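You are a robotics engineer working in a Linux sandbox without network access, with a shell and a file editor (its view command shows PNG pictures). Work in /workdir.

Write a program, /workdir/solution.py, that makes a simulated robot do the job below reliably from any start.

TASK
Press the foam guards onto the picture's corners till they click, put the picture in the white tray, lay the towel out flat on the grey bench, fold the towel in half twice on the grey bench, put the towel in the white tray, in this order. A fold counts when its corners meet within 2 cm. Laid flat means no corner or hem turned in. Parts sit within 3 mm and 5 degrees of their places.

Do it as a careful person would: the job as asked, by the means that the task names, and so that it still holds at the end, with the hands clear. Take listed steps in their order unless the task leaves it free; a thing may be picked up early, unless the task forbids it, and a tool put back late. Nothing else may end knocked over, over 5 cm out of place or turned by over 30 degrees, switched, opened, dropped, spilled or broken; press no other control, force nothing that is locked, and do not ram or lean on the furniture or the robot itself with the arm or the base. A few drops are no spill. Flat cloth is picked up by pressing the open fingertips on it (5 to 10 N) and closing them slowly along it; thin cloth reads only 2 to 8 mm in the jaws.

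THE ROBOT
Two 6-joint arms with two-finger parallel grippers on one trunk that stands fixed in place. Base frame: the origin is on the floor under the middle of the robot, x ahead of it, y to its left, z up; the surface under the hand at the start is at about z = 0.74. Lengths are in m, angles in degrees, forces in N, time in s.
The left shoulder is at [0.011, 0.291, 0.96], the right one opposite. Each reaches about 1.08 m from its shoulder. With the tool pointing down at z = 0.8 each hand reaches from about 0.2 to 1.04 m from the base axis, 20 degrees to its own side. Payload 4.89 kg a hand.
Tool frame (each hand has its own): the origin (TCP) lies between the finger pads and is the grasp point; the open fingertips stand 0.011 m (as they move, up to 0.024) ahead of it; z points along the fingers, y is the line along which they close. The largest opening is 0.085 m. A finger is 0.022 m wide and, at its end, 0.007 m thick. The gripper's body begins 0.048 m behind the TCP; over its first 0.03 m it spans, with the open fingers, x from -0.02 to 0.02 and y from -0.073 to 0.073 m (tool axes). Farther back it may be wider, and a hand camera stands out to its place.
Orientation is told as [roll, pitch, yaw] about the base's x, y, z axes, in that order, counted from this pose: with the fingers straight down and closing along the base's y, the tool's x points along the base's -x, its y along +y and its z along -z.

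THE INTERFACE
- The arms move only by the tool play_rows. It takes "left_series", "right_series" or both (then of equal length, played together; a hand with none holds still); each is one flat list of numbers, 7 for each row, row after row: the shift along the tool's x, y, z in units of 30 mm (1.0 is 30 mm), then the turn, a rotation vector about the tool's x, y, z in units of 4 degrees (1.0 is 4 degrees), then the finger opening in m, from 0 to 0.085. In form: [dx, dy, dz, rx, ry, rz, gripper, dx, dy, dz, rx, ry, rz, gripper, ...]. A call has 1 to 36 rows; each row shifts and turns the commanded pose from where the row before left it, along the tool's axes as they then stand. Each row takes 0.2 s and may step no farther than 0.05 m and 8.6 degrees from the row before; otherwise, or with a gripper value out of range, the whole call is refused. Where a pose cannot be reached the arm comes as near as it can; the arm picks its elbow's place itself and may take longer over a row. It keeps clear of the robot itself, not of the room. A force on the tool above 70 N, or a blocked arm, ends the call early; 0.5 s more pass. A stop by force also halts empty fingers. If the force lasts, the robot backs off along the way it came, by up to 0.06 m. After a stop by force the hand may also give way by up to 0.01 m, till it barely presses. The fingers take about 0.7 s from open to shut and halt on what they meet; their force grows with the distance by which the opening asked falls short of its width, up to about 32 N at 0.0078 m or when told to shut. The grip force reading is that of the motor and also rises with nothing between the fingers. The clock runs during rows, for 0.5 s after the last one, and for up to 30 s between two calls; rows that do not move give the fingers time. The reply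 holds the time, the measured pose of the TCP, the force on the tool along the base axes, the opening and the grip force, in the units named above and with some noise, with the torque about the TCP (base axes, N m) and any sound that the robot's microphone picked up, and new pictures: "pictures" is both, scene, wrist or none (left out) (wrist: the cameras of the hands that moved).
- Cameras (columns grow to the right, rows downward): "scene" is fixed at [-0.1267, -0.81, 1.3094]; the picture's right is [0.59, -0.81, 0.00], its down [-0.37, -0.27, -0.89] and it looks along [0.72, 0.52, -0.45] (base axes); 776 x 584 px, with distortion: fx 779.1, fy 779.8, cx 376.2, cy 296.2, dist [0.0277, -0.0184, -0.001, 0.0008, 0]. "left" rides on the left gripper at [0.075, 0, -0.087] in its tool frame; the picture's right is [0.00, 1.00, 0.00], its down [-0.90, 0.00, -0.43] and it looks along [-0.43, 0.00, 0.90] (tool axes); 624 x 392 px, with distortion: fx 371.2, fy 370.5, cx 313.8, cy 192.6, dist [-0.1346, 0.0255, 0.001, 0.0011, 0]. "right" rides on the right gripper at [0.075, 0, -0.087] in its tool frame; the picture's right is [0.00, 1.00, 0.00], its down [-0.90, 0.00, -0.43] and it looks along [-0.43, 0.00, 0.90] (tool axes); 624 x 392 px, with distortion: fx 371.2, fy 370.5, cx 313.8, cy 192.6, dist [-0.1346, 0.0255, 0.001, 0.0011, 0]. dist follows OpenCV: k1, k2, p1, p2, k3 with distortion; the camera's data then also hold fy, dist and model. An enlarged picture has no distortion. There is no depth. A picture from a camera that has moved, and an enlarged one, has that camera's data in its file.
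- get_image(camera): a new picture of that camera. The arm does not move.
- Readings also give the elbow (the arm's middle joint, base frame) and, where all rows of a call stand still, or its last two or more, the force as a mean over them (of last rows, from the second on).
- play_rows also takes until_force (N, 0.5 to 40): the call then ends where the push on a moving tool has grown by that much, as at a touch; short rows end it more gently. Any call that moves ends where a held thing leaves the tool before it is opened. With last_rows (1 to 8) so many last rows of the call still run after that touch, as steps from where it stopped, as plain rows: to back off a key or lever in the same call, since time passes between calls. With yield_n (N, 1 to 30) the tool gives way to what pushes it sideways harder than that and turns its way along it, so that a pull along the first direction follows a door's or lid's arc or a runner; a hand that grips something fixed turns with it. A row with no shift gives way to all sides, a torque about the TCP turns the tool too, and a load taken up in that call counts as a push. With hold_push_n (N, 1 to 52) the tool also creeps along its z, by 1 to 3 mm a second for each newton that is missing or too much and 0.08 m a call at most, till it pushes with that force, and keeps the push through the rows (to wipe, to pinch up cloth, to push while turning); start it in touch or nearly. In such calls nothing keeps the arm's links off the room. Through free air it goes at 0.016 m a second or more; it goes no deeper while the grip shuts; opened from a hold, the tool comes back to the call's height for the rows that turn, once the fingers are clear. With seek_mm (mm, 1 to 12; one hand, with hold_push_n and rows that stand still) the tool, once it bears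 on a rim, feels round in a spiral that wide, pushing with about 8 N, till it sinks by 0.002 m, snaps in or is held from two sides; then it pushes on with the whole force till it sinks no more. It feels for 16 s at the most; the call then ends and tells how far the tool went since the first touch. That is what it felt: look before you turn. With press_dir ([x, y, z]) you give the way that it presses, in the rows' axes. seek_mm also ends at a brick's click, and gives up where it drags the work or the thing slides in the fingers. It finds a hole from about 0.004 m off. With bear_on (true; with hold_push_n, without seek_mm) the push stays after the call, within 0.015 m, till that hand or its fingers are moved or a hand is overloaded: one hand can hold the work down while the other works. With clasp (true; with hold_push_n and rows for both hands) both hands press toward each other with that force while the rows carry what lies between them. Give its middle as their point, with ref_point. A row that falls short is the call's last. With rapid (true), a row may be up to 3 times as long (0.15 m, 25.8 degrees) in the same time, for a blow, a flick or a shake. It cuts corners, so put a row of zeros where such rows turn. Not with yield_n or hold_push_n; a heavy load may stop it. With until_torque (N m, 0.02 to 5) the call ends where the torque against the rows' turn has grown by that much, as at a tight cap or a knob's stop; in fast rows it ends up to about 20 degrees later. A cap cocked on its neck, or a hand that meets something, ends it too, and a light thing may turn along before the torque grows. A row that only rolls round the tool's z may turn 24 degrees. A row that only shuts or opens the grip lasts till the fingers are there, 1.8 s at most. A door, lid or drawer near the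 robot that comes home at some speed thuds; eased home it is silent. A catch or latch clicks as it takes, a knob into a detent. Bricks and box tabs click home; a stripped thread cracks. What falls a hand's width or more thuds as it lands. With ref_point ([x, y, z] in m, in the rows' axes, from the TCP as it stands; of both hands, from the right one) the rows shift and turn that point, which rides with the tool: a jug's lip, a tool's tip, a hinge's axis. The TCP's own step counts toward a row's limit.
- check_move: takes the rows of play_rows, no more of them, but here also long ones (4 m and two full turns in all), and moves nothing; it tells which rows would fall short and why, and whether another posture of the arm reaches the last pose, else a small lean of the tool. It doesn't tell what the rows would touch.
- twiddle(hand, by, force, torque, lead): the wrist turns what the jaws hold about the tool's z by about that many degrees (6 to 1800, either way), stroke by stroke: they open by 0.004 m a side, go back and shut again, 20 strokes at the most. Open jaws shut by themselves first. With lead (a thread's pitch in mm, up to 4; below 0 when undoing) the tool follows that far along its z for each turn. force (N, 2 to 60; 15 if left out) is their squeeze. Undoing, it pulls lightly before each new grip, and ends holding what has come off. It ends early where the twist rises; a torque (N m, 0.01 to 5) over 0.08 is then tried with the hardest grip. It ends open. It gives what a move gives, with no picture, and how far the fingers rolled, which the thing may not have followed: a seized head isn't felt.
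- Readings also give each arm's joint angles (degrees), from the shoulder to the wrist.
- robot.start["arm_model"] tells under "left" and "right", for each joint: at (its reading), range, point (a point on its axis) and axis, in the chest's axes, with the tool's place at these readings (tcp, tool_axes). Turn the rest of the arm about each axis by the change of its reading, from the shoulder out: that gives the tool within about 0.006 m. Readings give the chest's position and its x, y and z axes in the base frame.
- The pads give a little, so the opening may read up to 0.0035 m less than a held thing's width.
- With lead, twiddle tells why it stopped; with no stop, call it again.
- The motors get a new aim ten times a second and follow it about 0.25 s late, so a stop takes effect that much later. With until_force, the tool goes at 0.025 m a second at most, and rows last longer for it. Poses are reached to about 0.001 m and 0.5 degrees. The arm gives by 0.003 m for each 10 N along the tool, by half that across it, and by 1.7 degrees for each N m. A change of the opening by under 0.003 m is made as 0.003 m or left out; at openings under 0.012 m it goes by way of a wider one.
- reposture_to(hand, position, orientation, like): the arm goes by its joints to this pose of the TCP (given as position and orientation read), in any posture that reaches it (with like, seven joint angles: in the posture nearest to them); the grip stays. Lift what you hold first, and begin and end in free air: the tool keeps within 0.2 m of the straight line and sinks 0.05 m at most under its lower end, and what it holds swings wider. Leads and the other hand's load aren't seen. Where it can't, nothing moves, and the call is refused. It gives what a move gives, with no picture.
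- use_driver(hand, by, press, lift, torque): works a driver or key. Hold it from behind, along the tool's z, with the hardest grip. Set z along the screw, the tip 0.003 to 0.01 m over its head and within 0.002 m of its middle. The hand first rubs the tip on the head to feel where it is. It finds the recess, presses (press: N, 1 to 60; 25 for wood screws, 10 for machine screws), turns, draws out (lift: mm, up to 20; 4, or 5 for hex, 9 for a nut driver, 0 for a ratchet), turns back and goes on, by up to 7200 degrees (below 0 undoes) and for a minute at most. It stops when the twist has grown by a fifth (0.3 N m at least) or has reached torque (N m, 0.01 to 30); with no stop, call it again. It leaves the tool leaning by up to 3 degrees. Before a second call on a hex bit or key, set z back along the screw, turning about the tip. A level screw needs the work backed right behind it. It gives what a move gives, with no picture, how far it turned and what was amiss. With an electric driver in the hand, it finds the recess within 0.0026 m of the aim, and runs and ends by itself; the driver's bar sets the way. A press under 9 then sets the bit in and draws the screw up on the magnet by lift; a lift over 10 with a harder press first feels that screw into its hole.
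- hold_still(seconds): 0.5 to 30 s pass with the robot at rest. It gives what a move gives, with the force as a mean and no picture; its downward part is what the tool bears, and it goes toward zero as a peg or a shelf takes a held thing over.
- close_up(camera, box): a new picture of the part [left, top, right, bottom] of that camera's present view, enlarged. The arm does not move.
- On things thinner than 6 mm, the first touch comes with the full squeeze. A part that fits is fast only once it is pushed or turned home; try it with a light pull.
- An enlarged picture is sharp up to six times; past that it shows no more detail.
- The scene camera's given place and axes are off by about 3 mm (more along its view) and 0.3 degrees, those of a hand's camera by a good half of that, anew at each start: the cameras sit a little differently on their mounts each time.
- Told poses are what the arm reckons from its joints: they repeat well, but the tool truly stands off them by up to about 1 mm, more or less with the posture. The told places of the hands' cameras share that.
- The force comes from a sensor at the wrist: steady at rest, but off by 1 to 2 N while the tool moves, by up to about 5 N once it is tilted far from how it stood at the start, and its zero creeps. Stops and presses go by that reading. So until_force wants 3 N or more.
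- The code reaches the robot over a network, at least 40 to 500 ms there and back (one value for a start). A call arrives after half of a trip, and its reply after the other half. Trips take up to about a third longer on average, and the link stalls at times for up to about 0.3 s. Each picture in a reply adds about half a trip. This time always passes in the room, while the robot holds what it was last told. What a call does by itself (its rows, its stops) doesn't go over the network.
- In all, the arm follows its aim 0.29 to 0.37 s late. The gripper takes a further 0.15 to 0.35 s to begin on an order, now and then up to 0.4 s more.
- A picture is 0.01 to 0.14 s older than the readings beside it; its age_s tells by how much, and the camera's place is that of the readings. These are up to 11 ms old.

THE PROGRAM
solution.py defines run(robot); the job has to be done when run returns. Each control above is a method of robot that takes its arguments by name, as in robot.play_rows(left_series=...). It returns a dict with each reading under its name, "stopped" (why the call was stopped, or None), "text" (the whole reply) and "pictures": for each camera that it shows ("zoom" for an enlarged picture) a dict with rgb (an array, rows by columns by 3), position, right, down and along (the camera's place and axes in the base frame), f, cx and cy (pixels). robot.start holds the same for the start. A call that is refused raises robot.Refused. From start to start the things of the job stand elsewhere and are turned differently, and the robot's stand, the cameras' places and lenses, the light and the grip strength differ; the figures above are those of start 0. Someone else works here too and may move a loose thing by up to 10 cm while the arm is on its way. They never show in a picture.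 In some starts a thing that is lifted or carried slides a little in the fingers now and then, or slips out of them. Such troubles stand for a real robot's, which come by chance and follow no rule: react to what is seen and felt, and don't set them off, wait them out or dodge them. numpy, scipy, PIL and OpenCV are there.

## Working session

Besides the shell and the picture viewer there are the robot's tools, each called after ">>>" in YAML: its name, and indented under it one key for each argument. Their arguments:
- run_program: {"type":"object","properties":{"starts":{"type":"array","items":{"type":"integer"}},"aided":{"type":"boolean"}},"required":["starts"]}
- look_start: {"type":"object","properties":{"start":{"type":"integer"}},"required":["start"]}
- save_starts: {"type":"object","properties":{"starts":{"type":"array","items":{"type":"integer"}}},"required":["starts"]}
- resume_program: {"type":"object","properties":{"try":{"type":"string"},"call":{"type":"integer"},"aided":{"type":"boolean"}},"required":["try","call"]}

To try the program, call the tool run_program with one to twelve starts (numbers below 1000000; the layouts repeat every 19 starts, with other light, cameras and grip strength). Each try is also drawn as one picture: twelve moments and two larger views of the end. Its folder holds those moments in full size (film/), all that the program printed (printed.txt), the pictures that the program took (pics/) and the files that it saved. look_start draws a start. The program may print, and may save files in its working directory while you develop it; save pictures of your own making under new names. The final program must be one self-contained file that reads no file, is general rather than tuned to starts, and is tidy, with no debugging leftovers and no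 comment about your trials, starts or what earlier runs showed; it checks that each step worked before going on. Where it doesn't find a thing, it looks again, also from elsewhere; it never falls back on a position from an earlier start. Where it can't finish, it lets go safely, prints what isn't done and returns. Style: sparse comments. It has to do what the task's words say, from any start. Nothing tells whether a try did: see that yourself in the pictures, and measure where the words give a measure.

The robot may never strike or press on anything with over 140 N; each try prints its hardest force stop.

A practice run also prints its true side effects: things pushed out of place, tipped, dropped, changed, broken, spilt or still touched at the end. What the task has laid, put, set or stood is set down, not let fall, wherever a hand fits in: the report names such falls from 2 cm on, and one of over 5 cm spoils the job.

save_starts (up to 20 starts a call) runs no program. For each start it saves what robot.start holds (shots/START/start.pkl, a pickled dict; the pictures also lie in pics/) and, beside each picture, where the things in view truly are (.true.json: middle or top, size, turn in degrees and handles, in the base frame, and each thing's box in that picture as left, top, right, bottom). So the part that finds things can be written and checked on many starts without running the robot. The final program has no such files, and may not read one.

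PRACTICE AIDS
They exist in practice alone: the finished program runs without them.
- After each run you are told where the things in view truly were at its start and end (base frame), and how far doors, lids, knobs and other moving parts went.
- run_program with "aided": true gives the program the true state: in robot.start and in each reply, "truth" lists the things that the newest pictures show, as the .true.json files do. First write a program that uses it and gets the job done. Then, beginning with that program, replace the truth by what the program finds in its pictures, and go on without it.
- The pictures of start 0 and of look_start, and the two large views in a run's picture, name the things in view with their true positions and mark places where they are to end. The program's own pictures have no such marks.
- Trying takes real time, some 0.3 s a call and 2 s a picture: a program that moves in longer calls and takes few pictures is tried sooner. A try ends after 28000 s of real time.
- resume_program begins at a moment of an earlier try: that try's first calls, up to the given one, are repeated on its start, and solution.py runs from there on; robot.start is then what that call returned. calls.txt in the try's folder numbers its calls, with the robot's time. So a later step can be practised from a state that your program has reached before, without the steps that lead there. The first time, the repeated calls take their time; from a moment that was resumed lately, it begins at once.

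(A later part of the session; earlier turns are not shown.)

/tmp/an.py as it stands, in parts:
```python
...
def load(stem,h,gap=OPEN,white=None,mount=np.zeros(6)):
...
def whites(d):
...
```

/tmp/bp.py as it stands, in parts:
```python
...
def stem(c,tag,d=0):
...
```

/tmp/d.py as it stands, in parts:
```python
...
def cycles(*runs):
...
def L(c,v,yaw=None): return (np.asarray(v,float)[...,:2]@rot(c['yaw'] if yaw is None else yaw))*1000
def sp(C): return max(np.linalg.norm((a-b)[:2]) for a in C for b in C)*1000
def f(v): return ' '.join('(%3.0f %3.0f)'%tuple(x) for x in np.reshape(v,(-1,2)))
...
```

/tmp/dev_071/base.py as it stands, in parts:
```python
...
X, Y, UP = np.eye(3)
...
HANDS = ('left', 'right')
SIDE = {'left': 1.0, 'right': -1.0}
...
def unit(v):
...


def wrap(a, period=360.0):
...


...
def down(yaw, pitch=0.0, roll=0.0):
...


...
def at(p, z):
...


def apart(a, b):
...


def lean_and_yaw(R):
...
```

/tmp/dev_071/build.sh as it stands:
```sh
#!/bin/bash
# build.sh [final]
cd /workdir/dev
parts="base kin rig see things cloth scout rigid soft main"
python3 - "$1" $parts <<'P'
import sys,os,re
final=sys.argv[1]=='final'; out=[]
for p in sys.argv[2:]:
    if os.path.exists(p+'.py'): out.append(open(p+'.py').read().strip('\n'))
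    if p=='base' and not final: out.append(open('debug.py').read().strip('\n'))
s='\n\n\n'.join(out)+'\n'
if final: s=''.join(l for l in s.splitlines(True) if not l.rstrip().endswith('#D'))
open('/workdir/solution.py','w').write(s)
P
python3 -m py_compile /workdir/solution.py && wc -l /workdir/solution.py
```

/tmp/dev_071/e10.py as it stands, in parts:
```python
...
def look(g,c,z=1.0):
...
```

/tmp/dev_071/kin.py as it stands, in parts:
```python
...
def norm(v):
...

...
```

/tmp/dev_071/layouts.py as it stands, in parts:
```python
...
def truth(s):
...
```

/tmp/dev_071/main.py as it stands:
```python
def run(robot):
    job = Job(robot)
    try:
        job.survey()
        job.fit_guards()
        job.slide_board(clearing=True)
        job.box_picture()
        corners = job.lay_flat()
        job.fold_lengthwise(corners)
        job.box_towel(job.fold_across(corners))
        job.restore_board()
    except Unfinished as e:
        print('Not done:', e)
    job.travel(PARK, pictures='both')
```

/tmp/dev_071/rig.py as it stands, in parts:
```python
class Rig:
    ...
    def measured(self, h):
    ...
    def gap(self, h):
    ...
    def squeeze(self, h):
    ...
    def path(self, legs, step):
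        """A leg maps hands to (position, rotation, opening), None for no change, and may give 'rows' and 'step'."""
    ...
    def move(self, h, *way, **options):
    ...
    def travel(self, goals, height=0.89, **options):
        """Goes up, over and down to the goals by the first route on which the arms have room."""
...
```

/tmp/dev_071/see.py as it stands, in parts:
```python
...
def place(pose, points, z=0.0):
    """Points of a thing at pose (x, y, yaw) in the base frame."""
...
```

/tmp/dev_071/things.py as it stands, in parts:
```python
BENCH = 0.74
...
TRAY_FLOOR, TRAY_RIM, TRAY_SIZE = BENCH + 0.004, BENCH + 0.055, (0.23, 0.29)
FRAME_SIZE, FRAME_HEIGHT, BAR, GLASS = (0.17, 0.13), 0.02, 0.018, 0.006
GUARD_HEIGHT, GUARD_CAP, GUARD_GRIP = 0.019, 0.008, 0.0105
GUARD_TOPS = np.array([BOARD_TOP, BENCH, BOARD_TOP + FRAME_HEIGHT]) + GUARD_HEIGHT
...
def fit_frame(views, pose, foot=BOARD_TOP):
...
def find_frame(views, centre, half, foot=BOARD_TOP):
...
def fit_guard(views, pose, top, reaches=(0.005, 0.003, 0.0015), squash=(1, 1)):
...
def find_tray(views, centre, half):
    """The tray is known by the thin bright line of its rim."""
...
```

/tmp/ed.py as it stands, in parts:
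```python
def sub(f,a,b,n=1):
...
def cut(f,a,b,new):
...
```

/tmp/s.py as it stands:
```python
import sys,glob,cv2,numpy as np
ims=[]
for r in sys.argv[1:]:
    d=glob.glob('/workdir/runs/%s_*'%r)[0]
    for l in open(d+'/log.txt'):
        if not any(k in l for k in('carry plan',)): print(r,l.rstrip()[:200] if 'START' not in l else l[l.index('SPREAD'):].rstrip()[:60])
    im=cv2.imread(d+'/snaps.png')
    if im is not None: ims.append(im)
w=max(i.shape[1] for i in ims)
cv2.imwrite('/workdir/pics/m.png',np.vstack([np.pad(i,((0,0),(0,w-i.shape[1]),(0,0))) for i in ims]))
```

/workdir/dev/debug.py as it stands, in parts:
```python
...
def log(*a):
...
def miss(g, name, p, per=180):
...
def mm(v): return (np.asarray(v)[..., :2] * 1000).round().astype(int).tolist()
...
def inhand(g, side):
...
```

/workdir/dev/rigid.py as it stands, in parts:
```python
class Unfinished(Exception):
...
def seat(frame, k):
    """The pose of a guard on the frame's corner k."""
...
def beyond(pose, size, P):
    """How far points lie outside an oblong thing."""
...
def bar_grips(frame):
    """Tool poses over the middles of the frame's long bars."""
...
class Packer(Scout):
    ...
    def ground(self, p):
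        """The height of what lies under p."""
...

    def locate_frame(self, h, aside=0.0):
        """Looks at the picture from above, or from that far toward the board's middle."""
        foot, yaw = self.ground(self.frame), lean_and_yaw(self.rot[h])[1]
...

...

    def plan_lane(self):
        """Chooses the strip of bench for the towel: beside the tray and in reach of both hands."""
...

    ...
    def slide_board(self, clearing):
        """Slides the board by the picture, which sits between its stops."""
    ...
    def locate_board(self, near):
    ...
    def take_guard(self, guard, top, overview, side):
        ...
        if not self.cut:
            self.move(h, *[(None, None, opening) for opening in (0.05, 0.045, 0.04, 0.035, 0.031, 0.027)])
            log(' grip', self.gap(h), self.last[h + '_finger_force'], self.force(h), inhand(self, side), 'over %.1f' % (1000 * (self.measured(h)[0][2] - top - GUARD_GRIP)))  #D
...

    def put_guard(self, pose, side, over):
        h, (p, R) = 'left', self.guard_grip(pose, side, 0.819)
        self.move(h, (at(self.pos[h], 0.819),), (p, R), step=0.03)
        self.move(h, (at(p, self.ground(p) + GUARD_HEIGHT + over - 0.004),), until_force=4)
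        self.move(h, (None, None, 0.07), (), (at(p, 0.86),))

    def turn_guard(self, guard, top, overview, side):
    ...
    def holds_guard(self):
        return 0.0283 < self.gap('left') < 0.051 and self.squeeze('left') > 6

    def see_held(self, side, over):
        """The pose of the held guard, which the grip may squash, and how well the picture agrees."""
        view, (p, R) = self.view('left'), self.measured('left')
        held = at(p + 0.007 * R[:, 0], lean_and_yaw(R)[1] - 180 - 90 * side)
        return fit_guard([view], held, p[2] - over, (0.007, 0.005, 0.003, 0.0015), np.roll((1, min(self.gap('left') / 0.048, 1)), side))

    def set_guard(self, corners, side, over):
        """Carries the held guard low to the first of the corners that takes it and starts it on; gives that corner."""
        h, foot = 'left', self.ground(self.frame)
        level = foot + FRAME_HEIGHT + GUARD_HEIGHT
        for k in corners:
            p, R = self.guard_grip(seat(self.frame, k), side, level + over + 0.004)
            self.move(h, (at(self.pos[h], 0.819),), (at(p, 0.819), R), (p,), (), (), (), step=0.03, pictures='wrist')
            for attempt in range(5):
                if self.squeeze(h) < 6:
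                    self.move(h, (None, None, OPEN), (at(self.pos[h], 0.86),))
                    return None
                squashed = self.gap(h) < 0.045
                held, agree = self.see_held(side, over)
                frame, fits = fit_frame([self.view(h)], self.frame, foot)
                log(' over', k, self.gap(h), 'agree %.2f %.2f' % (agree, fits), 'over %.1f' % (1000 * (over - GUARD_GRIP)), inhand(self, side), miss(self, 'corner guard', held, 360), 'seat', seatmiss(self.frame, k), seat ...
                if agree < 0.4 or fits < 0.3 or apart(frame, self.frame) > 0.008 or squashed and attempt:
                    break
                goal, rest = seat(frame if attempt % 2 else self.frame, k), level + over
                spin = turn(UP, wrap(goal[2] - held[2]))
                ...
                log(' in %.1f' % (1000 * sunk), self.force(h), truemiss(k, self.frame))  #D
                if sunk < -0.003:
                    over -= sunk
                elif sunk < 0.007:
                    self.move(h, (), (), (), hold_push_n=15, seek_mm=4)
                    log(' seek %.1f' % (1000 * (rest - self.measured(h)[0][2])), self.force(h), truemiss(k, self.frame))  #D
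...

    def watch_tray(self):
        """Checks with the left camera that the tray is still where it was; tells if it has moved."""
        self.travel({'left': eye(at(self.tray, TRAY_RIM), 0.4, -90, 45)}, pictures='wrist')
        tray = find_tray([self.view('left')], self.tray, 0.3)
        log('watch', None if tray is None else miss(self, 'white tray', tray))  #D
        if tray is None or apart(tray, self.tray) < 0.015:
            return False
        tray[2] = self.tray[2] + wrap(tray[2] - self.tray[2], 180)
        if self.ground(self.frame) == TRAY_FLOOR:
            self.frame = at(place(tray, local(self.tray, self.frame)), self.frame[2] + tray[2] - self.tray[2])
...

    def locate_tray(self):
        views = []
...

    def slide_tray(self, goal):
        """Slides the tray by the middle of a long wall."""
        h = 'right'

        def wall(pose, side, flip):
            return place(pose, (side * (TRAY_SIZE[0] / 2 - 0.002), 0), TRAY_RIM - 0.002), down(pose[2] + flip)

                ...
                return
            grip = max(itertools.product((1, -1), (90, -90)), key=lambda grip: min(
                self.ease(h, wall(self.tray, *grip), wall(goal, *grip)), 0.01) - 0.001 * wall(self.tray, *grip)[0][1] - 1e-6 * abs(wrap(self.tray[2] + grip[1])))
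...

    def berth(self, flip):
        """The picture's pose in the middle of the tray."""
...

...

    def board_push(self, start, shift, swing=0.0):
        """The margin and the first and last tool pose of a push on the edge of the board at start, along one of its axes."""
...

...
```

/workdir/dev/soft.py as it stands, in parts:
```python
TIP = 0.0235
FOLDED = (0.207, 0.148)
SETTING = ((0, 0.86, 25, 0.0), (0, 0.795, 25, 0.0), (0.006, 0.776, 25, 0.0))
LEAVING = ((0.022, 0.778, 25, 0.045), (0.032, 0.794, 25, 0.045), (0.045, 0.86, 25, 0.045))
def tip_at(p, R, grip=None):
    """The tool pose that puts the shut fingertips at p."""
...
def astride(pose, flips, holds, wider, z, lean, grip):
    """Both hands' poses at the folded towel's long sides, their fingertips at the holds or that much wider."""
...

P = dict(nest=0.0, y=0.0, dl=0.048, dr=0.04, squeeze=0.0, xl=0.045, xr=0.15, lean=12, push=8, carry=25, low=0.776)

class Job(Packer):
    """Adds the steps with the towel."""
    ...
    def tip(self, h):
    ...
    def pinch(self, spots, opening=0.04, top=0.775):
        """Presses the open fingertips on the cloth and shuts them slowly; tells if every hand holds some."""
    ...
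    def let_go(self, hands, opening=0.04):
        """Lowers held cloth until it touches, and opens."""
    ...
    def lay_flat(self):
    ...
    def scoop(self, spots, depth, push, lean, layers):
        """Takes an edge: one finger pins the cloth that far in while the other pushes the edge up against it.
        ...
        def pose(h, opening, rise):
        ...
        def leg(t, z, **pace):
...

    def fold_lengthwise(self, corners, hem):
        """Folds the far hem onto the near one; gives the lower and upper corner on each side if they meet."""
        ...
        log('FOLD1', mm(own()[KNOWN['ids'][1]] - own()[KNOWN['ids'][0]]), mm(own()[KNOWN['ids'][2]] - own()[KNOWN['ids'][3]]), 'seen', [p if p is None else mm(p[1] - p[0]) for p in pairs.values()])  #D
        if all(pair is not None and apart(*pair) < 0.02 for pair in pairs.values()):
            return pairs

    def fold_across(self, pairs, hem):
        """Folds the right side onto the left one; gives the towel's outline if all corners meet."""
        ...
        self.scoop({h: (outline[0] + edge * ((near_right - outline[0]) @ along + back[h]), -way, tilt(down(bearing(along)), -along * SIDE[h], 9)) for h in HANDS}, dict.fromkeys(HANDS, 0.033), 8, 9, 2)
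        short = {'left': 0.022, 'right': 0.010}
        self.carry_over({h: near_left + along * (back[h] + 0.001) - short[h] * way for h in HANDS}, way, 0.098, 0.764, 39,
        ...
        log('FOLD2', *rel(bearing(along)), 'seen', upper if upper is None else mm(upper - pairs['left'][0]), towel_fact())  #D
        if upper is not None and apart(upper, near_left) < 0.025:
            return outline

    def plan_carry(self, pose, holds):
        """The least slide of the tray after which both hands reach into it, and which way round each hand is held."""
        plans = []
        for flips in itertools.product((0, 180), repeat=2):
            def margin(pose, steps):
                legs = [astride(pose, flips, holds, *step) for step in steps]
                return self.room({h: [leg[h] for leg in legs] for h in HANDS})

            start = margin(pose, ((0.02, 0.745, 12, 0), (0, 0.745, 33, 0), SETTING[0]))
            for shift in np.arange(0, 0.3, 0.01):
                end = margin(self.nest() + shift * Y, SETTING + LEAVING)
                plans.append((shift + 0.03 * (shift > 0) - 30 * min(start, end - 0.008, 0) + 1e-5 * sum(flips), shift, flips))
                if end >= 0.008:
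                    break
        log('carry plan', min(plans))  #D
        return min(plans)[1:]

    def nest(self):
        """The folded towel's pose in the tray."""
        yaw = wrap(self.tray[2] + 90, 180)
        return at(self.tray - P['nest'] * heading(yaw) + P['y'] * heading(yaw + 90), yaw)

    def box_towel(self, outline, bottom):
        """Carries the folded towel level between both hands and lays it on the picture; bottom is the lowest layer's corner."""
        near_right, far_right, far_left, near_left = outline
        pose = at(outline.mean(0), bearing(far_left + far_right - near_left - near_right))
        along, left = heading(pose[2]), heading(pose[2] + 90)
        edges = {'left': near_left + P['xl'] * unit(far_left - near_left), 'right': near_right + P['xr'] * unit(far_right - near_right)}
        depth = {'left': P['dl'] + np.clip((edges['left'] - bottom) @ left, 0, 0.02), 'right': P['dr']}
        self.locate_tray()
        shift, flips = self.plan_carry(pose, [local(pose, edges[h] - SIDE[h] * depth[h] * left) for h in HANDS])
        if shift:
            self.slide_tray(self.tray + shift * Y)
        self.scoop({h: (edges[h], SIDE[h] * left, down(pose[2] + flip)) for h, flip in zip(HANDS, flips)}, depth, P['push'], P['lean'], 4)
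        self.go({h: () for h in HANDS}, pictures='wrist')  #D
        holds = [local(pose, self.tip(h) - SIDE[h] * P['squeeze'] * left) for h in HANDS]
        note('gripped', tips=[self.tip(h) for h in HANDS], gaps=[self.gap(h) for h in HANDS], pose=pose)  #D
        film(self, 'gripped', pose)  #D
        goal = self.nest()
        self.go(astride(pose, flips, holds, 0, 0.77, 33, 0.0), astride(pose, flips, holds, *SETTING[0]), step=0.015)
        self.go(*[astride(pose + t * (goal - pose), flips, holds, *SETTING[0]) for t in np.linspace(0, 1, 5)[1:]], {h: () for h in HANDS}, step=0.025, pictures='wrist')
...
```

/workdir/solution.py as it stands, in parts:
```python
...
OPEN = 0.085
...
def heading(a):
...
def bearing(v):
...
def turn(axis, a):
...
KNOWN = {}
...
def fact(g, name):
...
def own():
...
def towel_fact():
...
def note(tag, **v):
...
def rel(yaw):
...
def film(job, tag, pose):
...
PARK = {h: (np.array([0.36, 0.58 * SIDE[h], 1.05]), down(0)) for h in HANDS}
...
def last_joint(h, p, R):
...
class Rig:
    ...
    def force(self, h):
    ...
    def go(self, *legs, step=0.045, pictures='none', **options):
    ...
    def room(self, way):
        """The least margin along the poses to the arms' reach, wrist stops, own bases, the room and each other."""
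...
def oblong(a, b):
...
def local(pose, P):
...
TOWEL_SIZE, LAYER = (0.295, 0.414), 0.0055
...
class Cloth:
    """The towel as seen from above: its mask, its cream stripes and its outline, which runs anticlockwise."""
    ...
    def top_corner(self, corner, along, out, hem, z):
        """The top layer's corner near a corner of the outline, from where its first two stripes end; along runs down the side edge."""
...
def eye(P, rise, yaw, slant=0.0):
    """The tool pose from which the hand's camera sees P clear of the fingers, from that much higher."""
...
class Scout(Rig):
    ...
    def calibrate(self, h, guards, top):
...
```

```bash
cd /workdir; cat > /tmp/tm.py <<'E'
exec(open('/tmp/an.py').read())
from d import cycles
import bp
for c in cycles(sys.argv[1]):
    if 'boxed' not in c: continue
    T=[json.loads(l) for l in open(c['dir']+'/truth.jsonl')]
    def tray(t): return [x for e in T if e['t']<=t+0.06 for x in e['truth'] if x['name']=='white tray' and 'centre' in x][-1]
    a,b=tray(c['over']['t']),tray(c['boxed']['t'])
    W=whites(c['dir']); st=bp.stem(c,'over'); V=[load(st,h,0.01,W[h])[0] for h in HANDS]
    p=np.array([*a['centre'][:2],a['yaw']]); f=find_tray(V,p,0.3)
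    print(c['name'],'half %.0f'%(500*np.linalg.norm(c['gripped']['tips'][0]-c['gripped']['tips'][1])),mm(np.array(b['centre'])-a['centre']),b['yaw']-a['yaw'],'seen',None if f is None else (mm(f-p),round(wrap(f[2]-p[2],180))))
E
python3 /tmp/tm.py 073
```

```text
073_22 half 33 [1, -2] 0.0 seen None
073_22 half 37 [0, 0] 0.0 seen None
073_22 half 43 [0, -2] 0.0 seen None
073_28 half 35 [0, 1] 0.0 seen None
073_28 half 41 [-1, -2] 0.0 seen None
073_28 half 31 [0, 0] 0.0 seen None
073_33 half 37 [0, 0] 0.0 seen None
073_33 half 35 [0, 0] 0.0 seen None
073_33 half 32 [0, 0] 0.0 seen None
073_38 half 36 [-5, 2] 1.0 seen None
073_38 half 39 [1, 2] 0.0 seen None
073_40 half 37 [0, 5] 0.0 seen None
073_40 half 40 [0, 3] 0.0 seen None
073_42 half 41 [0, 0] 0.0 seen None
073_42 half 32 [0, 0] 0.0 seen None
073_42 half 36 [-1, 3] 0.0 seen None
073_45 half 42 [0, 0] 0.0 seen None
073_45 half 42 [0, 0] 0.0 seen None
073_45 half 36 [0, 2] 0.0 seen None
073_46 half 32 [0, 0] 0.0 seen None
073_46 half 34 [0, 0] 0.0 seen None
073_49 half 36 [0, 0] 0.0 seen None
073_49 half 36 [0, 0] 1.0 seen None
073_54 half 30 [0, 0] 0.0 seen None
073_54 half 33 [2, -2] 0.0 seen None
073_54 half 32 [0, 0] 0.0 seen None
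```

```bash
cd /workdir; cat > /tmp/d4.py <<'E'
import sys; sys.path.insert(0,'/tmp')
from d import *
R=[]
for c in cycles(*sys.argv[1:]):
    if 'F2' not in c or c['F2']['upper'] is None: continue
    l,r,F=c['F1left'],c['F1right'],c['F2']; C=F['C']
    L1,L2,L4=l['lower'],l['upper'],F['upper']; d=L(c,r['upper']-r['lower'])*[1,-1]
    true=L(c,C[1:]-C[0]); o=L(c,F['outline'][3]-L1)
    print(c['name'].ljust(7),'true',f(true),'S%2.0f'%sp(C),'| L2',f(L(c,L2-L1)),'L4',f(L(c,L4-L1)),'d',f(d),'L3-L4 true',f(true[1]-true[2]),'outl',f(o),'L1err',f(L(c,L1-C[0])),'flat',f(L(c,c['flat']['corners'][3]-C[0])),'g',(c['held2']['mid']*1000).round(1))
    R.append(np.r_[true[1]-true[2]-d,L(c,L1-C[0]),L(c,c['flat']['corners'][3]-C[0]),L(c,L4-C[3]),L(c,L2-C[1]),true.ravel()])
print(np.median(R,0).round(1)); print(np.std(R,0).round(1))
E
python3 /tmp/d4.py 073; grep seats runs/073_*/log.txt | cut -c6-150
```

```text
073_22  true (  1   3) ( -1  20) ( -0   4) S20 | L2 (  1   2) L4 (  3   3) d ( -2   5) L3-L4 true ( -1  16) outl (  1  17) L1err ( -0  -3) flat (  1  -3) g [10.1  5.5]
073_22  true ( -2  -5) ( -2  13) ( -7  -1) S18 | L2 (  1  -1) L4 ( -4  -1) d (  1  -2) L3-L4 true (  5  14) outl ( -5  12) L1err ( -1  -3) flat (  1  -3) g [9.7 6.2]
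073_22  true ( -1   2) (  7  13) (  5  -3) S16 | L2 (-10   4) L4 ( -8  -7) d (  1  -1) L3-L4 true (  2  16) outl (-12   6) L1err ( 15   3) flat ( 12   3) g [ 7.4 10.5]
073_28  true (  2   0) ( -1  -1) ( -1 -14) S14 | L2 (  3   5) L4 ( -2  -7) d ( -1  -6) L3-L4 true ( -0  13) outl ( -4   6) L1err (  0  -7) flat (  4  -6) g [7.2 6. ]
073_28  true ( -2   1) ( -2  11) ( -6  -3) S15 | L2 (  2   4) L4 ( -3   5) d ( -0   1) L3-L4 true (  4  14) outl ( -9  14) L1err ( -1  -6) flat (  1  -6) g [8.  7.6]
073_28  true ( -2  -1) ( -2   4) ( -2  -9) S13 | L2 (  4   5) L4 (  3   1) d ( -1  -0) L3-L4 true (  0  13) outl (  0  14) L1err ( -5 -10) flat ( -0 -10) g [7.6 7.2]
073_33  true ( -2  -0) ( -1   9) (  1   2) S 9 | L2 ( -7   4) L4 ( -2   6) d ( -2  -5) L3-L4 true ( -2   7) outl ( -4  13) L1err (  3  -4) flat (  7  -1) g [11.1  7.3]
073_33  true (  0   0) ( -4   4) ( -4  -4) S 8 | L2 (  1   3) L4 ( -1   3) d ( -4 -10) L3-L4 true ( -0   8) outl ( -4   8) L1err ( -2  -6) flat (  2  -6) g [8.1 6.5]
073_33  true (  0  -2) ( -5   3) (  1 -11) S15 | L2 ( -1  -6) L4 (  4  -7) d ( -6  -8) L3-L4 true ( -6  14) outl ( -4   7) L1err ( -2  -4) flat (  2  -5) g [10.8  4.3]
073_38  true ( -5   0) ( -2  11) ( -2  -1) S12 | L2 ( -6   7) L4 ( -5   4) d (  1  -9) L3-L4 true (  0  12) outl ( -7  13) L1err (  2  -3) flat (  6  -3) g [7.3 6.3]
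073_38  true (  3   3) (  3  16) (  6   1) S16 | L2 ( -1   3) L4 (  5  -3) d ( -3  -9) L3-L4 true ( -3  15) outl (  5  14) L1err (  1   1) flat (  5   1) g [7.3 3.8]
073_40  true ( -2  -4) (  2   3) (  2 -18) S21 | L2 ( -1  -3) L4 (  7  -9) d ( -3  -6) L3-L4 true (  0  21) outl (  7  15) L1err ( -3 -12) flat ( -1  -4) g [11.5  4.4]
073_40  true (  2  -2) ( -3  -9) (  2 -13) S13 | L2 (  1   1) L4 ( -3  -7) d (-12 -11) L3-L4 true ( -4   4) outl ( -2   3) L1err (  1  -3) flat (  2  -3) g [10.4  6.3]
073_42  true (  4   2) (  5   4) (  7 -12) S16 | L2 ( -1   4) L4 ( -2 -12) d (  2  -7) L3-L4 true ( -3  16) outl ( -4   2) L1err (  8   1) flat ( 12   1) g [11.7  6.2]
073_42  true (  4   6) (  4  17) ( 20  20) S28 | L2 (  2   5) L4 ( 15  18) d ( -9 -17) L3-L4 true (-16  -3) outl ( -2  20) L1err (  5   0) flat (  9   0) g [9.7 9.7]
073_42  true ( -1  -1) (  1   4) (  9  -9) S16 | L2 ( -1   4) L4 ( 10  -4) d ( -3  -7) L3-L4 true ( -9  13) outl ( -1  12) L1err ( -0  -9) flat (  1  -8) g [10.9  4.3]
073_45  true ( -1   0) (  4  12) (  5   4) S13 | L2 ( -3   4) L4 (  2   5) d (  1  -8) L3-L4 true ( -1   8) outl ( -3  11) L1err (  5  -1) flat (  9   1) g [8.  7.1]
073_45  true (  4   3) (  1  18) (  9  12) S18 | L2 (  2   2) L4 (  6   7) d ( -2  -9) L3-L4 true ( -8   6) outl (  5  14) L1err ( -0   2) flat (  4   2) g [10.   5.3]
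073_45  true ( -0  -1) ( -3   9) ( -1   1) S11 | L2 (  0   3) L4 ( -4  -0) d ( -1  -7) L3-L4 true ( -2   8) outl ( -2  15) L1err ( -1  -5) flat (  3  -5) g [8.  6.5]
073_46  true (  1   2) (  5   6) ( 11  -2) S11 | L2 ( -4   5) L4 (  7  -6) d ( -0 -10) L3-L4 true ( -7   9) outl (  2   9) L1err (  6  -4) flat ( 10  -1) g [12.   4.4]
073_46  true (  3   2) (  5  16) (  9  -4) S20 | L2 ( -3   3) L4 (  3 -10) d ( -4  -5) L3-L4 true ( -4  20) outl ( -1  16) L1err (  5  -2) flat (  4  -2) g [8.8 4.4]
073_49  true (  3   0) ( -0  13) (  3  -1) S14 | L2 (  1   3) L4 ( -2  -4) d ( -9  -5) L3-L4 true ( -3  14) outl ( -2  16) L1err (  2  -4) flat (  2  -4) g [10.5  4.9]
073_49  true ( -0  -1) (  4   2) (  9 -12) S15 | L2 (  0   3) L4 (  5 -20) d ( -3  -7) L3-L4 true ( -5  14) outl (  3  -2) L1err (  4   1) flat (  8   1) g [8.4 6.6]
073_54  true (  1   0) (  1  11) ( -1   1) S11 | L2 (  0   5) L4 ( -1   1) d (  1  -5) L3-L4 true (  2  10) outl ( -6   9) L1err (  2  -2) flat (  4  -2) g [7.6 6.4]
073_54  true (  3   3) (  3   0) (  5  -4) S 7 | L2 ( -1   4) L4 (  1   1) d ( -2  -7) L3-L4 true ( -2   4) outl ( -2   1) L1err (  4  -4) flat (  8  -4) g [8. 6.]
073_54  true (  1   5) (  0  11) (  8  -1) S14 | L2 (  2   6) L4 ( 10   3) d ( -9  -7) L3-L4 true ( -8  12) outl ( -3   5) L1err (  1   1) flat (  3   1) g [8.  3.7]
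[ 0.1 17.4  1.1 -3.2  3.7 -2.6  0.5 -1.2  0.6 -0.7  0.4  0.1  0.5 10.2  2.4 -2.6]
[3.7 4.4 4.  3.6 3.6 3.2 1.9 3.3 2.3 3.6 2.3 2.5 3.2 6.7 5.9 8.1]
073_start22/log.txt: 250.3 seats [(0.66, 0.8), (0.71, 2.2), (0.67, 2.9), (0.77, 1.8)]
073_start28/log.txt: 272.1 seats [(0.85, 1.5), (0.89, 1.1), (0.89, 1.1), (0.9, 1.5)]
073_start33/log.txt: 252.1 seats [(0.72, 0.7), (0.71, 0.4), (0.66, 0.4), (0.62, 0.7)]
073_start38/log.txt: 274.1 seats [(0.89, 1.1), (0.71, 1.0), (0.7, 0.7), (0.7, 0.9)]
073_start40/log.txt: 252.2 seats [(0.7, 0.2), (0.65, 2.0), (0.72, 2.6), (0.7, 1.4)]
073_start42/log.txt: 282.3 seats [(0.74, 1.2), (0.73, 1.5), (0.76, 1.6), (0.8, 1.2)]
073_start45/log.txt: 289.0 seats [(0.62, 1.6), (0.73, 1.2), (0.73, 0.2), (0.63, 1.1)]
073_start46/log.txt: 328.3 seats [(0.7, 2.7), (0.71, 1.8), (0.68, 1.5), (0.66, 2.5)]
073_start49/log.txt: 294.9 seats [(0.67, 1.2), (0.59, 4.4), (0.59, 5.5), (0.59, 3.4)]
073_start54/log.txt: 280.9 seats [(0.66, 2.0), (0.71, 1.1), (0.67, 1.9), (0.62, 2.4)]
```

```bash
cd /workdir; cp -r dev /tmp/dev_077; cat > /tmp/p2.py <<'E'
exec(open('/tmp/ed.py').read())
# guards
sub('rigid.py',"for opening in (0.05, 0.045, 0.04, 0.035, 0.031, 0.027)])","for opening in (0.054, 0.05, 0.046, 0.042, 0.038, 0.038)])")
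sub('rigid.py',"return 0.0283 < self.gap('left') < 0.051 and self.squeeze('left') > 6","return 0.037 < self.gap('left') < 0.051 and self.squeeze('left') > 1.5")
sub('rigid.py',"                if self.squeeze(h) < 6:\n","                if self.squeeze(h) < 1.5:\n")
cut('rigid.py','    def see_held(','    def set_guard(','''    def see_held(self, side, over):
        """The pose of the held guard, which the grip may squash, how far the TCP stands over its top, and how well the picture agrees."""
        view, (p, R) = self.view('left'), self.measured('left')
        held = at(p + 0.007 * R[:, 0], lean_and_yaw(R)[1] - 180 - 90 * side)

        def fit(over):
            return fit_guard([view], held, p[2] - over, (0.007, 0.005, 0.003, 0.0015), np.roll((1, min(self.gap('left') / 0.048, 1)), side))

        depths = over + np.arange(-0.009, 0.0121, 0.0015)
        agrees = np.array([fit(depth)[1] for depth in depths])
        over = np.average(depths, weights=np.maximum(agrees - agrees.max() + 0.15, 0)) - GUARD_BEVEL
        return fit(over + GUARD_BEVEL / 2)[0], over, agrees.max()

''')
sub('things.py',"GUARD_HEIGHT, GUARD_CAP, GUARD_GRIP = 0.019, 0.008, 0.0105","GUARD_HEIGHT, GUARD_CAP, GUARD_GRIP, GUARD_BEVEL = 0.019, 0.008, 0.0105, 0.0028")
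sub('rigid.py',"held, agree = self.see_held(side, over)","held, seen_over, agree = self.see_held(side, over)")
sub('rigid.py',"'over %.1f' % (1000 * (over - GUARD_GRIP)), inhand(self, side), miss(self, 'corner guard', held, 360)","'over %.1f seen %.1f' % (1000 * (over - GUARD_GRIP), 1000 * (seen_over - GUARD_GRIP)), inhand(self, side), miss(self, 'corner guard', held, 360)")
sub('rigid.py',"""                if agree < 0.4 or fits < 0.3 or apart(frame, self.frame) > 0.008 or squashed and attempt:
                    break
""","""                if agree < 0.55 or fits < 0.3 or apart(frame, self.frame) > 0.008 or squashed and attempt:
                    break
                over = over if squashed else seen_over
""")
sub('rigid.py',"""                if sunk < -0.003:
                    over -= sunk
                elif sunk < 0.007:
""","""                if -0.005 < sunk < 0.007:
""")
sub('rigid.py',"""        self.move(h, (at(self.pos[h], 0.819),), (p, R), step=0.03)
        self.move(h, (at(p, self.ground(p)""","""        self.move(h, (at(self.pos[h], 0.819),), (p, R), step=0.03)
        if self.cut:
            self.move(h, (at(self.pos[h], 0.819),), (p, R), step=0.03)
        self.move(h, (at(p, self.ground(p)""")
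# frame
cut('rigid.py','    def locate_frame(','    def plan_lane(','''    def locate_frame(self, h, aside=0.0, rounds=3):
        """Looks at the picture from above, or from that far toward the board's middle; looks again if it has moved."""
        foot, yaw = self.ground(self.frame), lean_and_yaw(self.rot[h])[1]
        spot = at(self.frame, foot) + aside * unit(at(self.board - self.frame, 0))
        for rise, half, yaw in ((0.3, 0.14, yaw + wrap(self.frame[2] - yaw, 180)), (0.45, 0.3, 0), (0.5, 0.45, 90 * SIDE[h])):
            view = self.look(h, spot, rise, yaw)
            frame = find_frame([view], self.frame, half, foot)
            if frame is not None:
                frame[2] = self.frame[2] + wrap(frame[2] - self.frame[2], 180)
                shifted, self.frame = apart(frame, self.frame) > 0.025, frame
                if shifted and foot == TRAY_FLOOR:
                    self.locate_tray()
                elif shifted:
                    self.locate_board(self.board)
                return self.locate_frame(h, aside, rounds - 1) if rounds and (shifted or self.ground(frame) != foot) else view
        raise Unfinished('the picture was not found')

    def grip_frame(self, h, grip):
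        """Takes the frame by a long bar; grip is an index into bar_grips."""
        (p, R), foot = bar_grips(self.frame)[grip], self.ground(self.frame)
        self.travel({h: (at(p, foot + 0.11), R, 0.034)}, pictures='wrist')
        frame, agree = fit_frame([self.view(h)], self.frame, foot)
        log('bar agree %.2f' % agree, miss(self, 'picture', frame))  #D
        if agree < 0.4:
            return False
        self.frame = frame
        p, R = bar_grips(frame)[grip]
        self.move(h, (at(p, foot + 0.085), R))
        self.move(h, (at(p, BENCH + 0.021),), until_force=4)
        self.move(h, (self.pos[h] + 0.002 * UP,), (None, None, 0.0))
        log('bar', self.gap(h), mm([[self.pos[h][2] - foot, 0]]))  #D
        if abs(self.gap(h) - BAR) < 0.004:
            return True
        self.move(h, (None, None, 0.034), (at(p, foot + 0.11),))
        return False

''')
sub('rigid.py',"""            return place(pose, (side * (TRAY_SIZE[0] / 2 - 0.002), 0), TRAY_RIM - 0.002), down(pose[2] + flip)""","""            return place(pose, (0, side * (TRAY_SIZE[1] / 2 + 0.003)), TRAY_RIM + 0.002), down(pose[2] + flip)""")
sub('rigid.py','"""Slides the tray by the middle of a long wall."""','"""Slides the tray by the middle of an end wall."""')
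sub('rigid.py',"itertools.product((1, -1), (90, -90)), key=lambda grip: min(","itertools.product((1, -1), (0, 180)), key=lambda grip: min(")
E
python3 /tmp/p2.py; grep -h "wall\|slid\|tray \[" runs/073_*/log.txt | head -20; python3 - <<'E'
import json,glob
for s in range(19):
    for f in glob.glob('/workdir/shots/%d/*.true.json'%s)+glob.glob('/workdir/shots/%d/pics/*.true.json'%s):
        T=json.load(open(f)); T=T if isinstance(T,list) else T.get('things',T)
        t=[x for x in T if x['name']=='white tray']
        if t: print(s,t[0].get('centre',t[0].get('top')),t[0]['yaw'],end=' | '); break
E
```

```text
 420.4 wall 0.0028 [-0.6 -1.  -0.3]
 424.3 slid [-1.1 -1.  -0.3]
 428.9 tray [0, 1] (-0.9 -0.2 0.1)
 473.4 wall 0.0028 [-0.6  0.6  1. ]
 477.2 slid [0.6 2.6 2.8]
 482.1 tray [-2, 1] (-1.8 -0.2 0.2)
 672.8 wall 0.0028 [-0.7 -0.7 -0.1]
 676.4 slid [-1.5 -1.2 -0.3]
 681.2 tray [-1, 1] (-1.3 -0.1 0.1)
 725.2 wall 0.0028 [-0.5 -0.7 -0.2]
 728.8 slid [ 0.1  0.9 -0.4]
 733.7 tray [-2, 0] (-1.8 -0.1 0.3)
1371.7 wall 0.0028 [ 0.5 -0.1  1. ]
1375.5 slid [-0.1 -3.4  2.2]
1380.6 tray [-1, -1] (-1.1 0.7 0.4)
1425.4 wall 0.0028 [ 0.1 -0.9  0.7]
1429.2 slid [0.8 1.5 0.7]
1433.9 tray [0, 2] (-1.4 -0.3 0.2)
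 454.5 wall 0.0028 [-0.6  0.6  0.2]
 456.5 slid [-0.2 -0.5  0. ]
0 [0.565, -0.541, 0.744] -94.0 | 1 [0.524, -0.553, 0.744] -101.0 | 2 [0.458, -0.547, 0.744] -91.0 | 3 [0.612, -0.447, 0.744] -73.0 | 4 [0.462, -0.509, 0.744] -82.0 | 5 [0.474, -0.424, 0.767] -111.0 | 6 [0.483, -0.477, 0.744] -90.0 | 7 [0.545, -0.604, 0.744] -88.0 | 8 [0.509, -0.529, 0.744] -103.0 | 9 [0.516, -0.661, 0.744] -94.0 | 10 [0.541, -0.507, 0.744] -82.0 | 11 [0.384, -0.571, 0.744] -85.0 | 12 [0.453, -0.557, 0.744] -85.0 | 13 [0.476, -0.569, 0.744] -107.0 | 14 [0.473, -0.414, 0.767] -62.0 | 15 [0.398, -0.476, 0.767] -92.0 | 16 [0.478, -0.543, 0.744] -68.0 | 17 [0.389, -0.459, 0.744] -99.0 | 18 [0.473, -0.54, 0.767] -87.0 | 
```

```bash
cd /workdir; cat > /tmp/p3.py <<'E'
exec(open('/tmp/ed.py').read())
sub('rigid.py',"""            return place(pose, (0, side * (TRAY_SIZE[1] / 2 + 0.003)), TRAY_RIM + 0.002), down(pose[2] + flip)""","""            return place(pose, (side * (TRAY_SIZE[0] / 2 - 0.001), 0), TRAY_RIM + 0.003), down(pose[2] + flip)""")
sub('rigid.py','"""Slides the tray by the middle of an end wall."""','"""Slides the tray by the middle of a long wall."""')
sub('rigid.py',"itertools.product((1, -1), (0, 180)), key=lambda grip: min(","itertools.product((1, -1), (90, -90)), key=lambda grip: min(")
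cut('rigid.py','    def berth(','    def board_push(','''    def in_tray(self, ahead, left):
        """A pose in the tray, turned along its length."""
        axis = at(self.tray, wrap(self.tray[2] + 90, 180))
        return at(place(axis, (ahead, left)), axis[2])

    def berth(self, grip, left=-0.031):
        """The picture's pose by the tray's far right corner, with the gripped bar toward the middle."""
        return self.in_tray(0.025, left) + 180 * (grip > 1) * UP

    def box_picture(self):
        """Sets the picture down in the tray and slides it aside, so that the towel's corners will lie free."""
        h = 'right'
        self.locate_tray()
        self.locate_frame(h)
        for attempt in range(5):
            def cost(grip):
                start, end = bar_grips(self.frame)[grip], bar_grips(self.berth(grip))[grip]
                rolls = last_joint(h, *start), last_joint(h, *end)
                ease = min(self.ease(h, start, end, (start[0] + 0.06 * UP, start[1])), abs(beyond(self.tray, TRAY_SIZE, start[0])) - 0.03)
                return abs(rolls[1] - rolls[0]) + abs(rolls[0]) / 4 - 20000 * min(ease - 0.01, 0)

            grip = sorted(range(4), key=cost)[attempt == 3]
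            if self.grip_frame(h, grip):
                self.carry_picture(h, grip)
            view = self.locate_frame(h)
            log('boxed', miss(self, 'picture', self.frame), fact(self, 'picture'), mm(local(self.in_tray(0, 0), self.frame)))  #D
            inside = beyond(self.tray, TRAY_SIZE, place(self.frame, oblong(*FRAME_SIZE))).max() < 0
            if inside and (attempt > 1 or apart(self.frame, self.berth(grip)) < 0.015 and abs(wrap(self.frame[2] - self.berth(grip)[2], 180)) < 10):
                return self.check_guards(h, view)
            self.locate_tray()
        raise Unfinished('the picture is not in the tray')

    def carry_picture(self, h, grip):
        """Brings the gripped picture to its berth and lets go; stops where it slips out."""
        high, low = TRAY_RIM + 0.045 + FRAME_GRIP, TRAY_FLOOR + FRAME_GRIP
        p, R = bar_grips(self.berth(grip, -0.01))[grip]
        self.move(h, (at(self.pos[h], high),), (at(p, high), R), step=0.03)
        log('carried', self.gap(h), self.force(h), fact(self, 'picture'))  #D
        if self.gap(h) > 0.01:
            self.watch_tray()
            p, R = bar_grips(self.berth(grip, -0.01))[grip]
            self.move(h, (at(p, high), R), step=0.03)
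        if self.gap(h) > 0.01:
            self.move(h, (at(p, low - 0.006),), until_force=5)
            if 0.003 < self.pos[h][2] - low < 0.04:
                self.move(h, (at(p, low),), until_force=12)
            log('set down %.1f' % (1000 * (self.pos[h][2] - low)), self.force(h))  #D
            if self.pos[h][2] < low + 0.012:
                self.move(h, (at(bar_grips(self.berth(grip))[grip][0], self.pos[h][2] + 0.001),), step=0.01)
        self.frame = at(self.pos[h] - (FRAME_SIZE[1] - BAR) / 2 * self.rot[h][:, 1] * (1, -1, -1, 1)[grip], lean_and_yaw(self.rot[h])[1] - 180 * (grip % 2))
        self.move(h, (None, None, 0.034), (), (at(self.pos[h], max(self.pos[h][2], 0.86)),))

    def check_guards(self, h, view):
        """Sees that the guards still sit on the boxed picture, and calibrates the hand's camera by them."""
        top, seats = TRAY_FLOOR + FRAME_HEIGHT + GUARD_CAP, [seat(self.frame, k) for k in range(4)]
        fits = [fit_guard([view], pose, top, (0.008, 0.005, 0.003, 0.0015)) for pose in seats]
        log('seats', [(round(agree, 2), round(1000 * apart(pose, goal), 1)) for (pose, agree), goal in zip(fits, seats)])  #D
        if any(agree < 0.35 or apart(pose, goal) > 0.007 for (pose, agree), goal in zip(fits, seats)):
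            print('Not done: a guard does not seem to sit on its corner')
        self.calibrate(h, seats, top)

''')
sub('things.py',"FRAME_SIZE, FRAME_HEIGHT, BAR, GLASS = (0.17, 0.13), 0.02, 0.018, 0.006","FRAME_SIZE, FRAME_HEIGHT, FRAME_GRIP, BAR = (0.17, 0.13), 0.02, 0.0305, 0.018")
cut('rigid.py','    def watch_tray(','    def locate_tray(','''    def watch_tray(self):
        """Checks with the left camera that the tray is still where it was."""
        self.travel({'left': eye(at(self.tray, TRAY_RIM), 0.4, -90, 45)}, pictures='wrist')
        tray = find_tray([self.view('left')], self.tray, 0.3)
        log('watch', None if tray is None else miss(self, 'white tray', tray))  #D
        if tray is not None and apart(tray, self.tray) > 0.015:
            self.tray = at(tray, self.tray[2] + wrap(tray[2] - self.tray[2], 180))

''')
# towel
sub('soft.py',"FOLDED = (0.207, 0.148)\n","")
sub('soft.py',"def fold_lengthwise(self, corners, hem):","def fold_lengthwise(self, corners, hem, slack):")
sub('soft.py',"apart(*pair) < 0.02 for pair","apart(*pair) < slack for pair")
sub('soft.py',"def fold_across(self, pairs, hem):","def fold_across(self, pairs, hem, slack):")
sub('soft.py',"short = {'left': 0.022, 'right': 0.010}","short = {'left': 0.026, 'right': 0.014}")
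sub('soft.py',"""        if upper is not None and apart(upper, near_left) < 0.025:
            return outline
""","""        if upper is not None:
            stack = [pairs['left'][0] + 0.003 * way, pairs['left'][1], upper, upper + ((outline[3] - upper) @ way - 0.001) * way]
            log('  seen spread %.0f' % (1000 * max(apart(*pair) for pair in itertools.combinations(stack, 2))))  #D
            if max(apart(*pair) for pair in itertools.combinations(stack, 2)) < slack:
                return outline
""")
cut('soft.py','    def plan_carry(',None,'''    def plan_carry(self, pose, holds):
        """The least slide of the tray after which both hands reach into it, and which way round each hand is held."""
        plans = []
        for flips in itertools.product((0, 180), repeat=2):
            def margin(pose, steps):
                legs = [astride(pose, flips, holds, *step) for step in steps]
                return self.room({h: [leg[h] for leg in legs] for h in HANDS})

            start = margin(pose, ((0.03, 0.745, 12, 0), (0, 0.745, 33, 0), SETTING[0]))
            for shift in np.arange(0, 0.3, 0.01):
                end = margin(self.in_tray(*NEST) + shift * Y, SETTING + LEAVING)
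                plans.append((shift + 0.03 * (shift > 0) - 30 * min(start, end - 0.008, 0) + 1e-5 * sum(flips), shift, flips))
                if end >= 0.008:
                    break
        log('carry plan', min(plans))  #D
        return min(plans)[1:]

    def take_folded(self, outline, bottom):
        """Grips all four layers by the corners and across from them; bottom is the lowest layer's corner.
        Gives the pose that the holds are told in, the hands' flips and the holds."""
        near_right, far_right, far_left, near_left = outline
        yaw = bearing(far_left + far_right - near_left - near_right)
        left = heading(yaw + 90)
        edges = {'left': near_left + (P['xl'] + (bottom - near_left) @ heading(yaw)) * unit(far_left - near_left), 'right': near_right + P['xr'] * unit(far_right - near_right)}
        depth = {'left': P['dl'] + np.clip((edges['left'] - bottom) @ left - 0.003, 0, 0.018), 'right': P['dr']}
        pose = at(place(at(edges['left'], yaw), (TOWEL_SIZE[1] / 4 - P['xl'], -depth['left'])), yaw)
        self.locate_tray()
        shift, flips = self.plan_carry(pose, [local(pose, edges[h] - SIDE[h] * depth[h] * left) for h in HANDS])
        if shift:
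            self.slide_tray(self.tray + shift * Y)
        self.scoop({h: (edges[h], SIDE[h] * left, down(yaw + flip)) for h, flip in zip(HANDS, flips)}, depth, P['push'], P['lean'], 4)
        self.go({h: () for h in HANDS}, pictures='wrist')  #D
        note('gripped', tips=[self.tip(h) for h in HANDS], gaps=[self.gap(h) for h in HANDS], pose=pose, depth=depth['left'])  #D
        film(self, 'gripped', pose)  #D
        return pose, flips, [local(pose, self.tip(h)) for h in HANDS]

    def box_towel(self, outline, bottom):
        """Carries the folded towel level between both hands and lays it on the picture, or back on the bench if a grip fails."""
        pose, flips, holds = self.take_folded(outline, bottom)
        goal = self.in_tray(*NEST)

        def legs(start, end):
            return [astride(start + t * (end - start), flips, holds, *SETTING[0]) for t in np.linspace(0, 1, 5)[1:]]

        self.go(astride(pose, flips, holds, 0, 0.77, 33, 0.0), astride(pose, flips, holds, *SETTING[0]), step=0.015)
        if min(map(self.gap, HANDS)) > 0.003:
            self.go(*legs(pose, goal), step=0.025)
        self.go({h: () for h in HANDS}, pictures='wrist')  #D
        note('over', gaps=[self.gap(h) for h in HANDS], goal=goal)  #D
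        film(self, 'over', goal)  #D
        if min(map(self.gap, HANDS)) < 0.003 or self.cut:
            self.go({h: (at(self.pos[h], 1.05),) for h in HANDS}, astride(pose, flips, holds, 0, 1.03, 25, 0.0), step=0.03)
            goal = pose
        self.go(*[astride(goal, flips, holds, *step) for step in SETTING], {h: () for h in HANDS}, step=0.012)
        forces = [self.force(h) for h in HANDS]  #D
        film(self, 'set', goal)  #D
        self.go(*[astride(goal, flips, holds, *step) | {'rows': 4} for step in LEAVING], step=0.012)
        film(self, 'left', goal)  #D
        self.travel({'left': (*PARK['left'], OPEN)})
        self.towel.centre = at(goal, BENCH)
        self.see_tray()  #D
        note('boxed', goal=goal, forces=forces, **P)  #D
        log('BOXED', *rel(goal[2]), 'c', mm(local(goal, own()[KNOWN['ids'][0]])), np.round(forces).tolist(), towel_fact())  #D

    def see_tray(self):
        """The towel if some of it lies in the tray."""
        towel = Cloth([self.look('right', at(self.tray, TRAY_RIM), 0.32, self.in_tray(0, 0)[2])], self.tray, 0.25, TRAY_RIM - 0.005)
        return towel if towel.found and beyond(self.tray, TRAY_SIZE, towel.outline).min() < -0.01 else None

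    def lies_boxed(self, hem):
        """Whether the towel lies inside the tray, still folded."""
        towel = self.see_tray()
        if towel is None:
            return False
        corners = towel.corners()[0]
        along = unit(corners[1] + corners[2] - corners[0] - corners[3])
        upper = towel.top_corner(corners[3], along, np.cross(UP, along), hem, TRAY_RIM)
        log('in tray', 'area %.4f' % towel.area, 'out %.0f' % (1000 * beyond(self.tray, TRAY_SIZE, towel.outline).max()), upper if upper is None else mm((upper - corners[3]) @ turn(UP, bearing(along))))  #D
        return 0.023 < towel.area < 0.038 and beyond(self.tray, TRAY_SIZE, towel.outline).max() < 0.008 and (upper is None or apart(upper, corners[3]) < 0.03)

    def unbox(self):
        """Draws the towel out of the tray onto the lane."""
        h, x = 'right', self.near + 0.12
        for inset in (0.04, 0.065, 0.09, 0.05, 0.08):
            towel = self.see_tray()
            if towel is None:
                return
            corner = towel.corners()[0][3]
            spot = corner + inset * unit(towel.centre - corner)
            if self.pinch({h: (spot, down(self.in_tray(0, 0)[2]))}, top=0.825):
                self.move(h, (at(self.pos[h], 1.0),), tip_at((x, self.lane - 0.1, 1.22), down(0)), tip_at((x, self.lane + 0.1, 1.22), down(0)),
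                          tip_at((x, self.lane + 0.12, 1.05), down(0)), tip_at((x, self.lane - 0.1, 0.8), down(0)), step=0.03)
                self.let_go([h])
                self.towel.centre = np.array([x, self.lane, BENCH])
            else:
                self.move(h, (None, None, 0.04), (at(self.pos[h], 0.88),))
        if self.see_tray() is not None:
            raise Unfinished('the towel lies badly in the tray and could not be taken out again')

    def pack_towel(self):
        """Lays the towel flat, folds it twice and boxes it; starts over when a step does not come out well."""
        for attempt in range(8):
            slack = min(0.018 + 0.001 * attempt, 0.022)
            corners, (near, far) = self.lay_flat()
            pairs = self.fold_lengthwise(corners, far, slack)
            outline = pairs and self.fold_across(pairs, near, slack)
            if outline is None:
                continue
            self.box_towel(outline, pairs['left'][0])
            self.restore_tray()
            if self.lies_boxed(near):
                return
            if attempt < 7:
                self.unbox()
        raise Unfinished('the towel is not neatly folded in the tray')

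    def let_down(self):
        """Sets down whatever the hands still hold."""
        for h in HANDS:
            if self.squeeze(h) > 1.5 and self.gap(h) > 0.001:
                self.move(h, (at(self.pos[h], BENCH + 0.025),), until_force=4)
                self.move(h, (None, None, min(self.gap(h) + 0.025, OPEN)), (), (at(self.pos[h], 0.9),))
''')
sub('soft.py',"TIP = 0.0235\n","TIP = 0.0235\nNEST = (-0.01, 0.026)\n")
sub('soft.py',"P = dict(nest=0.0, y=0.0, dl=0.048, dr=0.04, squeeze=0.0, xl=0.045, xr=0.15, lean=12, push=8, carry=25, low=0.776)","P = dict(dl=0.048, dr=0.04, xl=0.042, xr=0.15, lean=12, push=8)")
sub('rigid.py',"    def in_tray(self","""    def restore_tray(self):
        if self.tray_home is not None:
            self.slide_tray(self.tray_home)

    def in_tray(self""")
open('/workdir/dev/main.py','w').write('''def run(robot):
    job = Job(robot)

    def attempt(*steps):
        for name, step in steps:
            try:
                step()
            except (Unfinished, robot.Refused, ValueError, IndexError, np.linalg.LinAlgError) as trouble:
                import traceback; log('FAIL', name, traceback.format_exc()[-500:])  #D
                print(f'Not done: {name}, and what follows it ({trouble})')
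                return job.let_down()

    attempt(('finding the things', job.survey),
            ('pressing the guards on', job.fit_guards),
            ('making room for the towel', lambda: job.slide_board(clearing=True)),
            ('putting the picture in the tray', job.box_picture),
            ('folding the towel and putting it in the tray', job.pack_towel))
    attempt(('putting the tray back', job.restore_tray))
    attempt(('putting the board back', job.restore_board))
    job.travel(PARK, pictures='both')
''')
E
python3 /tmp/p3.py; grep -n "GLASS" dev/*.py | grep -v "^dev/e"; dev/build.sh; python3 - <<'E'
exec(open('/tmp/an.py').read())
fr=np.array([0.5,0.1,37.])
for g in range(4):
    p,R=bar_grips(fr)[g]
    print(at(p-(FRAME_SIZE[1]-BAR)/2*R[:,1]*(1,-1,-1,1)[g],lean_and_yaw(R)[1]-180*(g%2)))
E
python3 -m pyflakes solution.py 2>&1 | head
```

```text
1628 /workdir/solution.py
[ 0.5  0.1 37. ]
[   0.5    0.1 -323. ]
[ 0.5  0.1 37. ]
[   0.5    0.1 -323. ]
python3.13: No module named pyflakes
```

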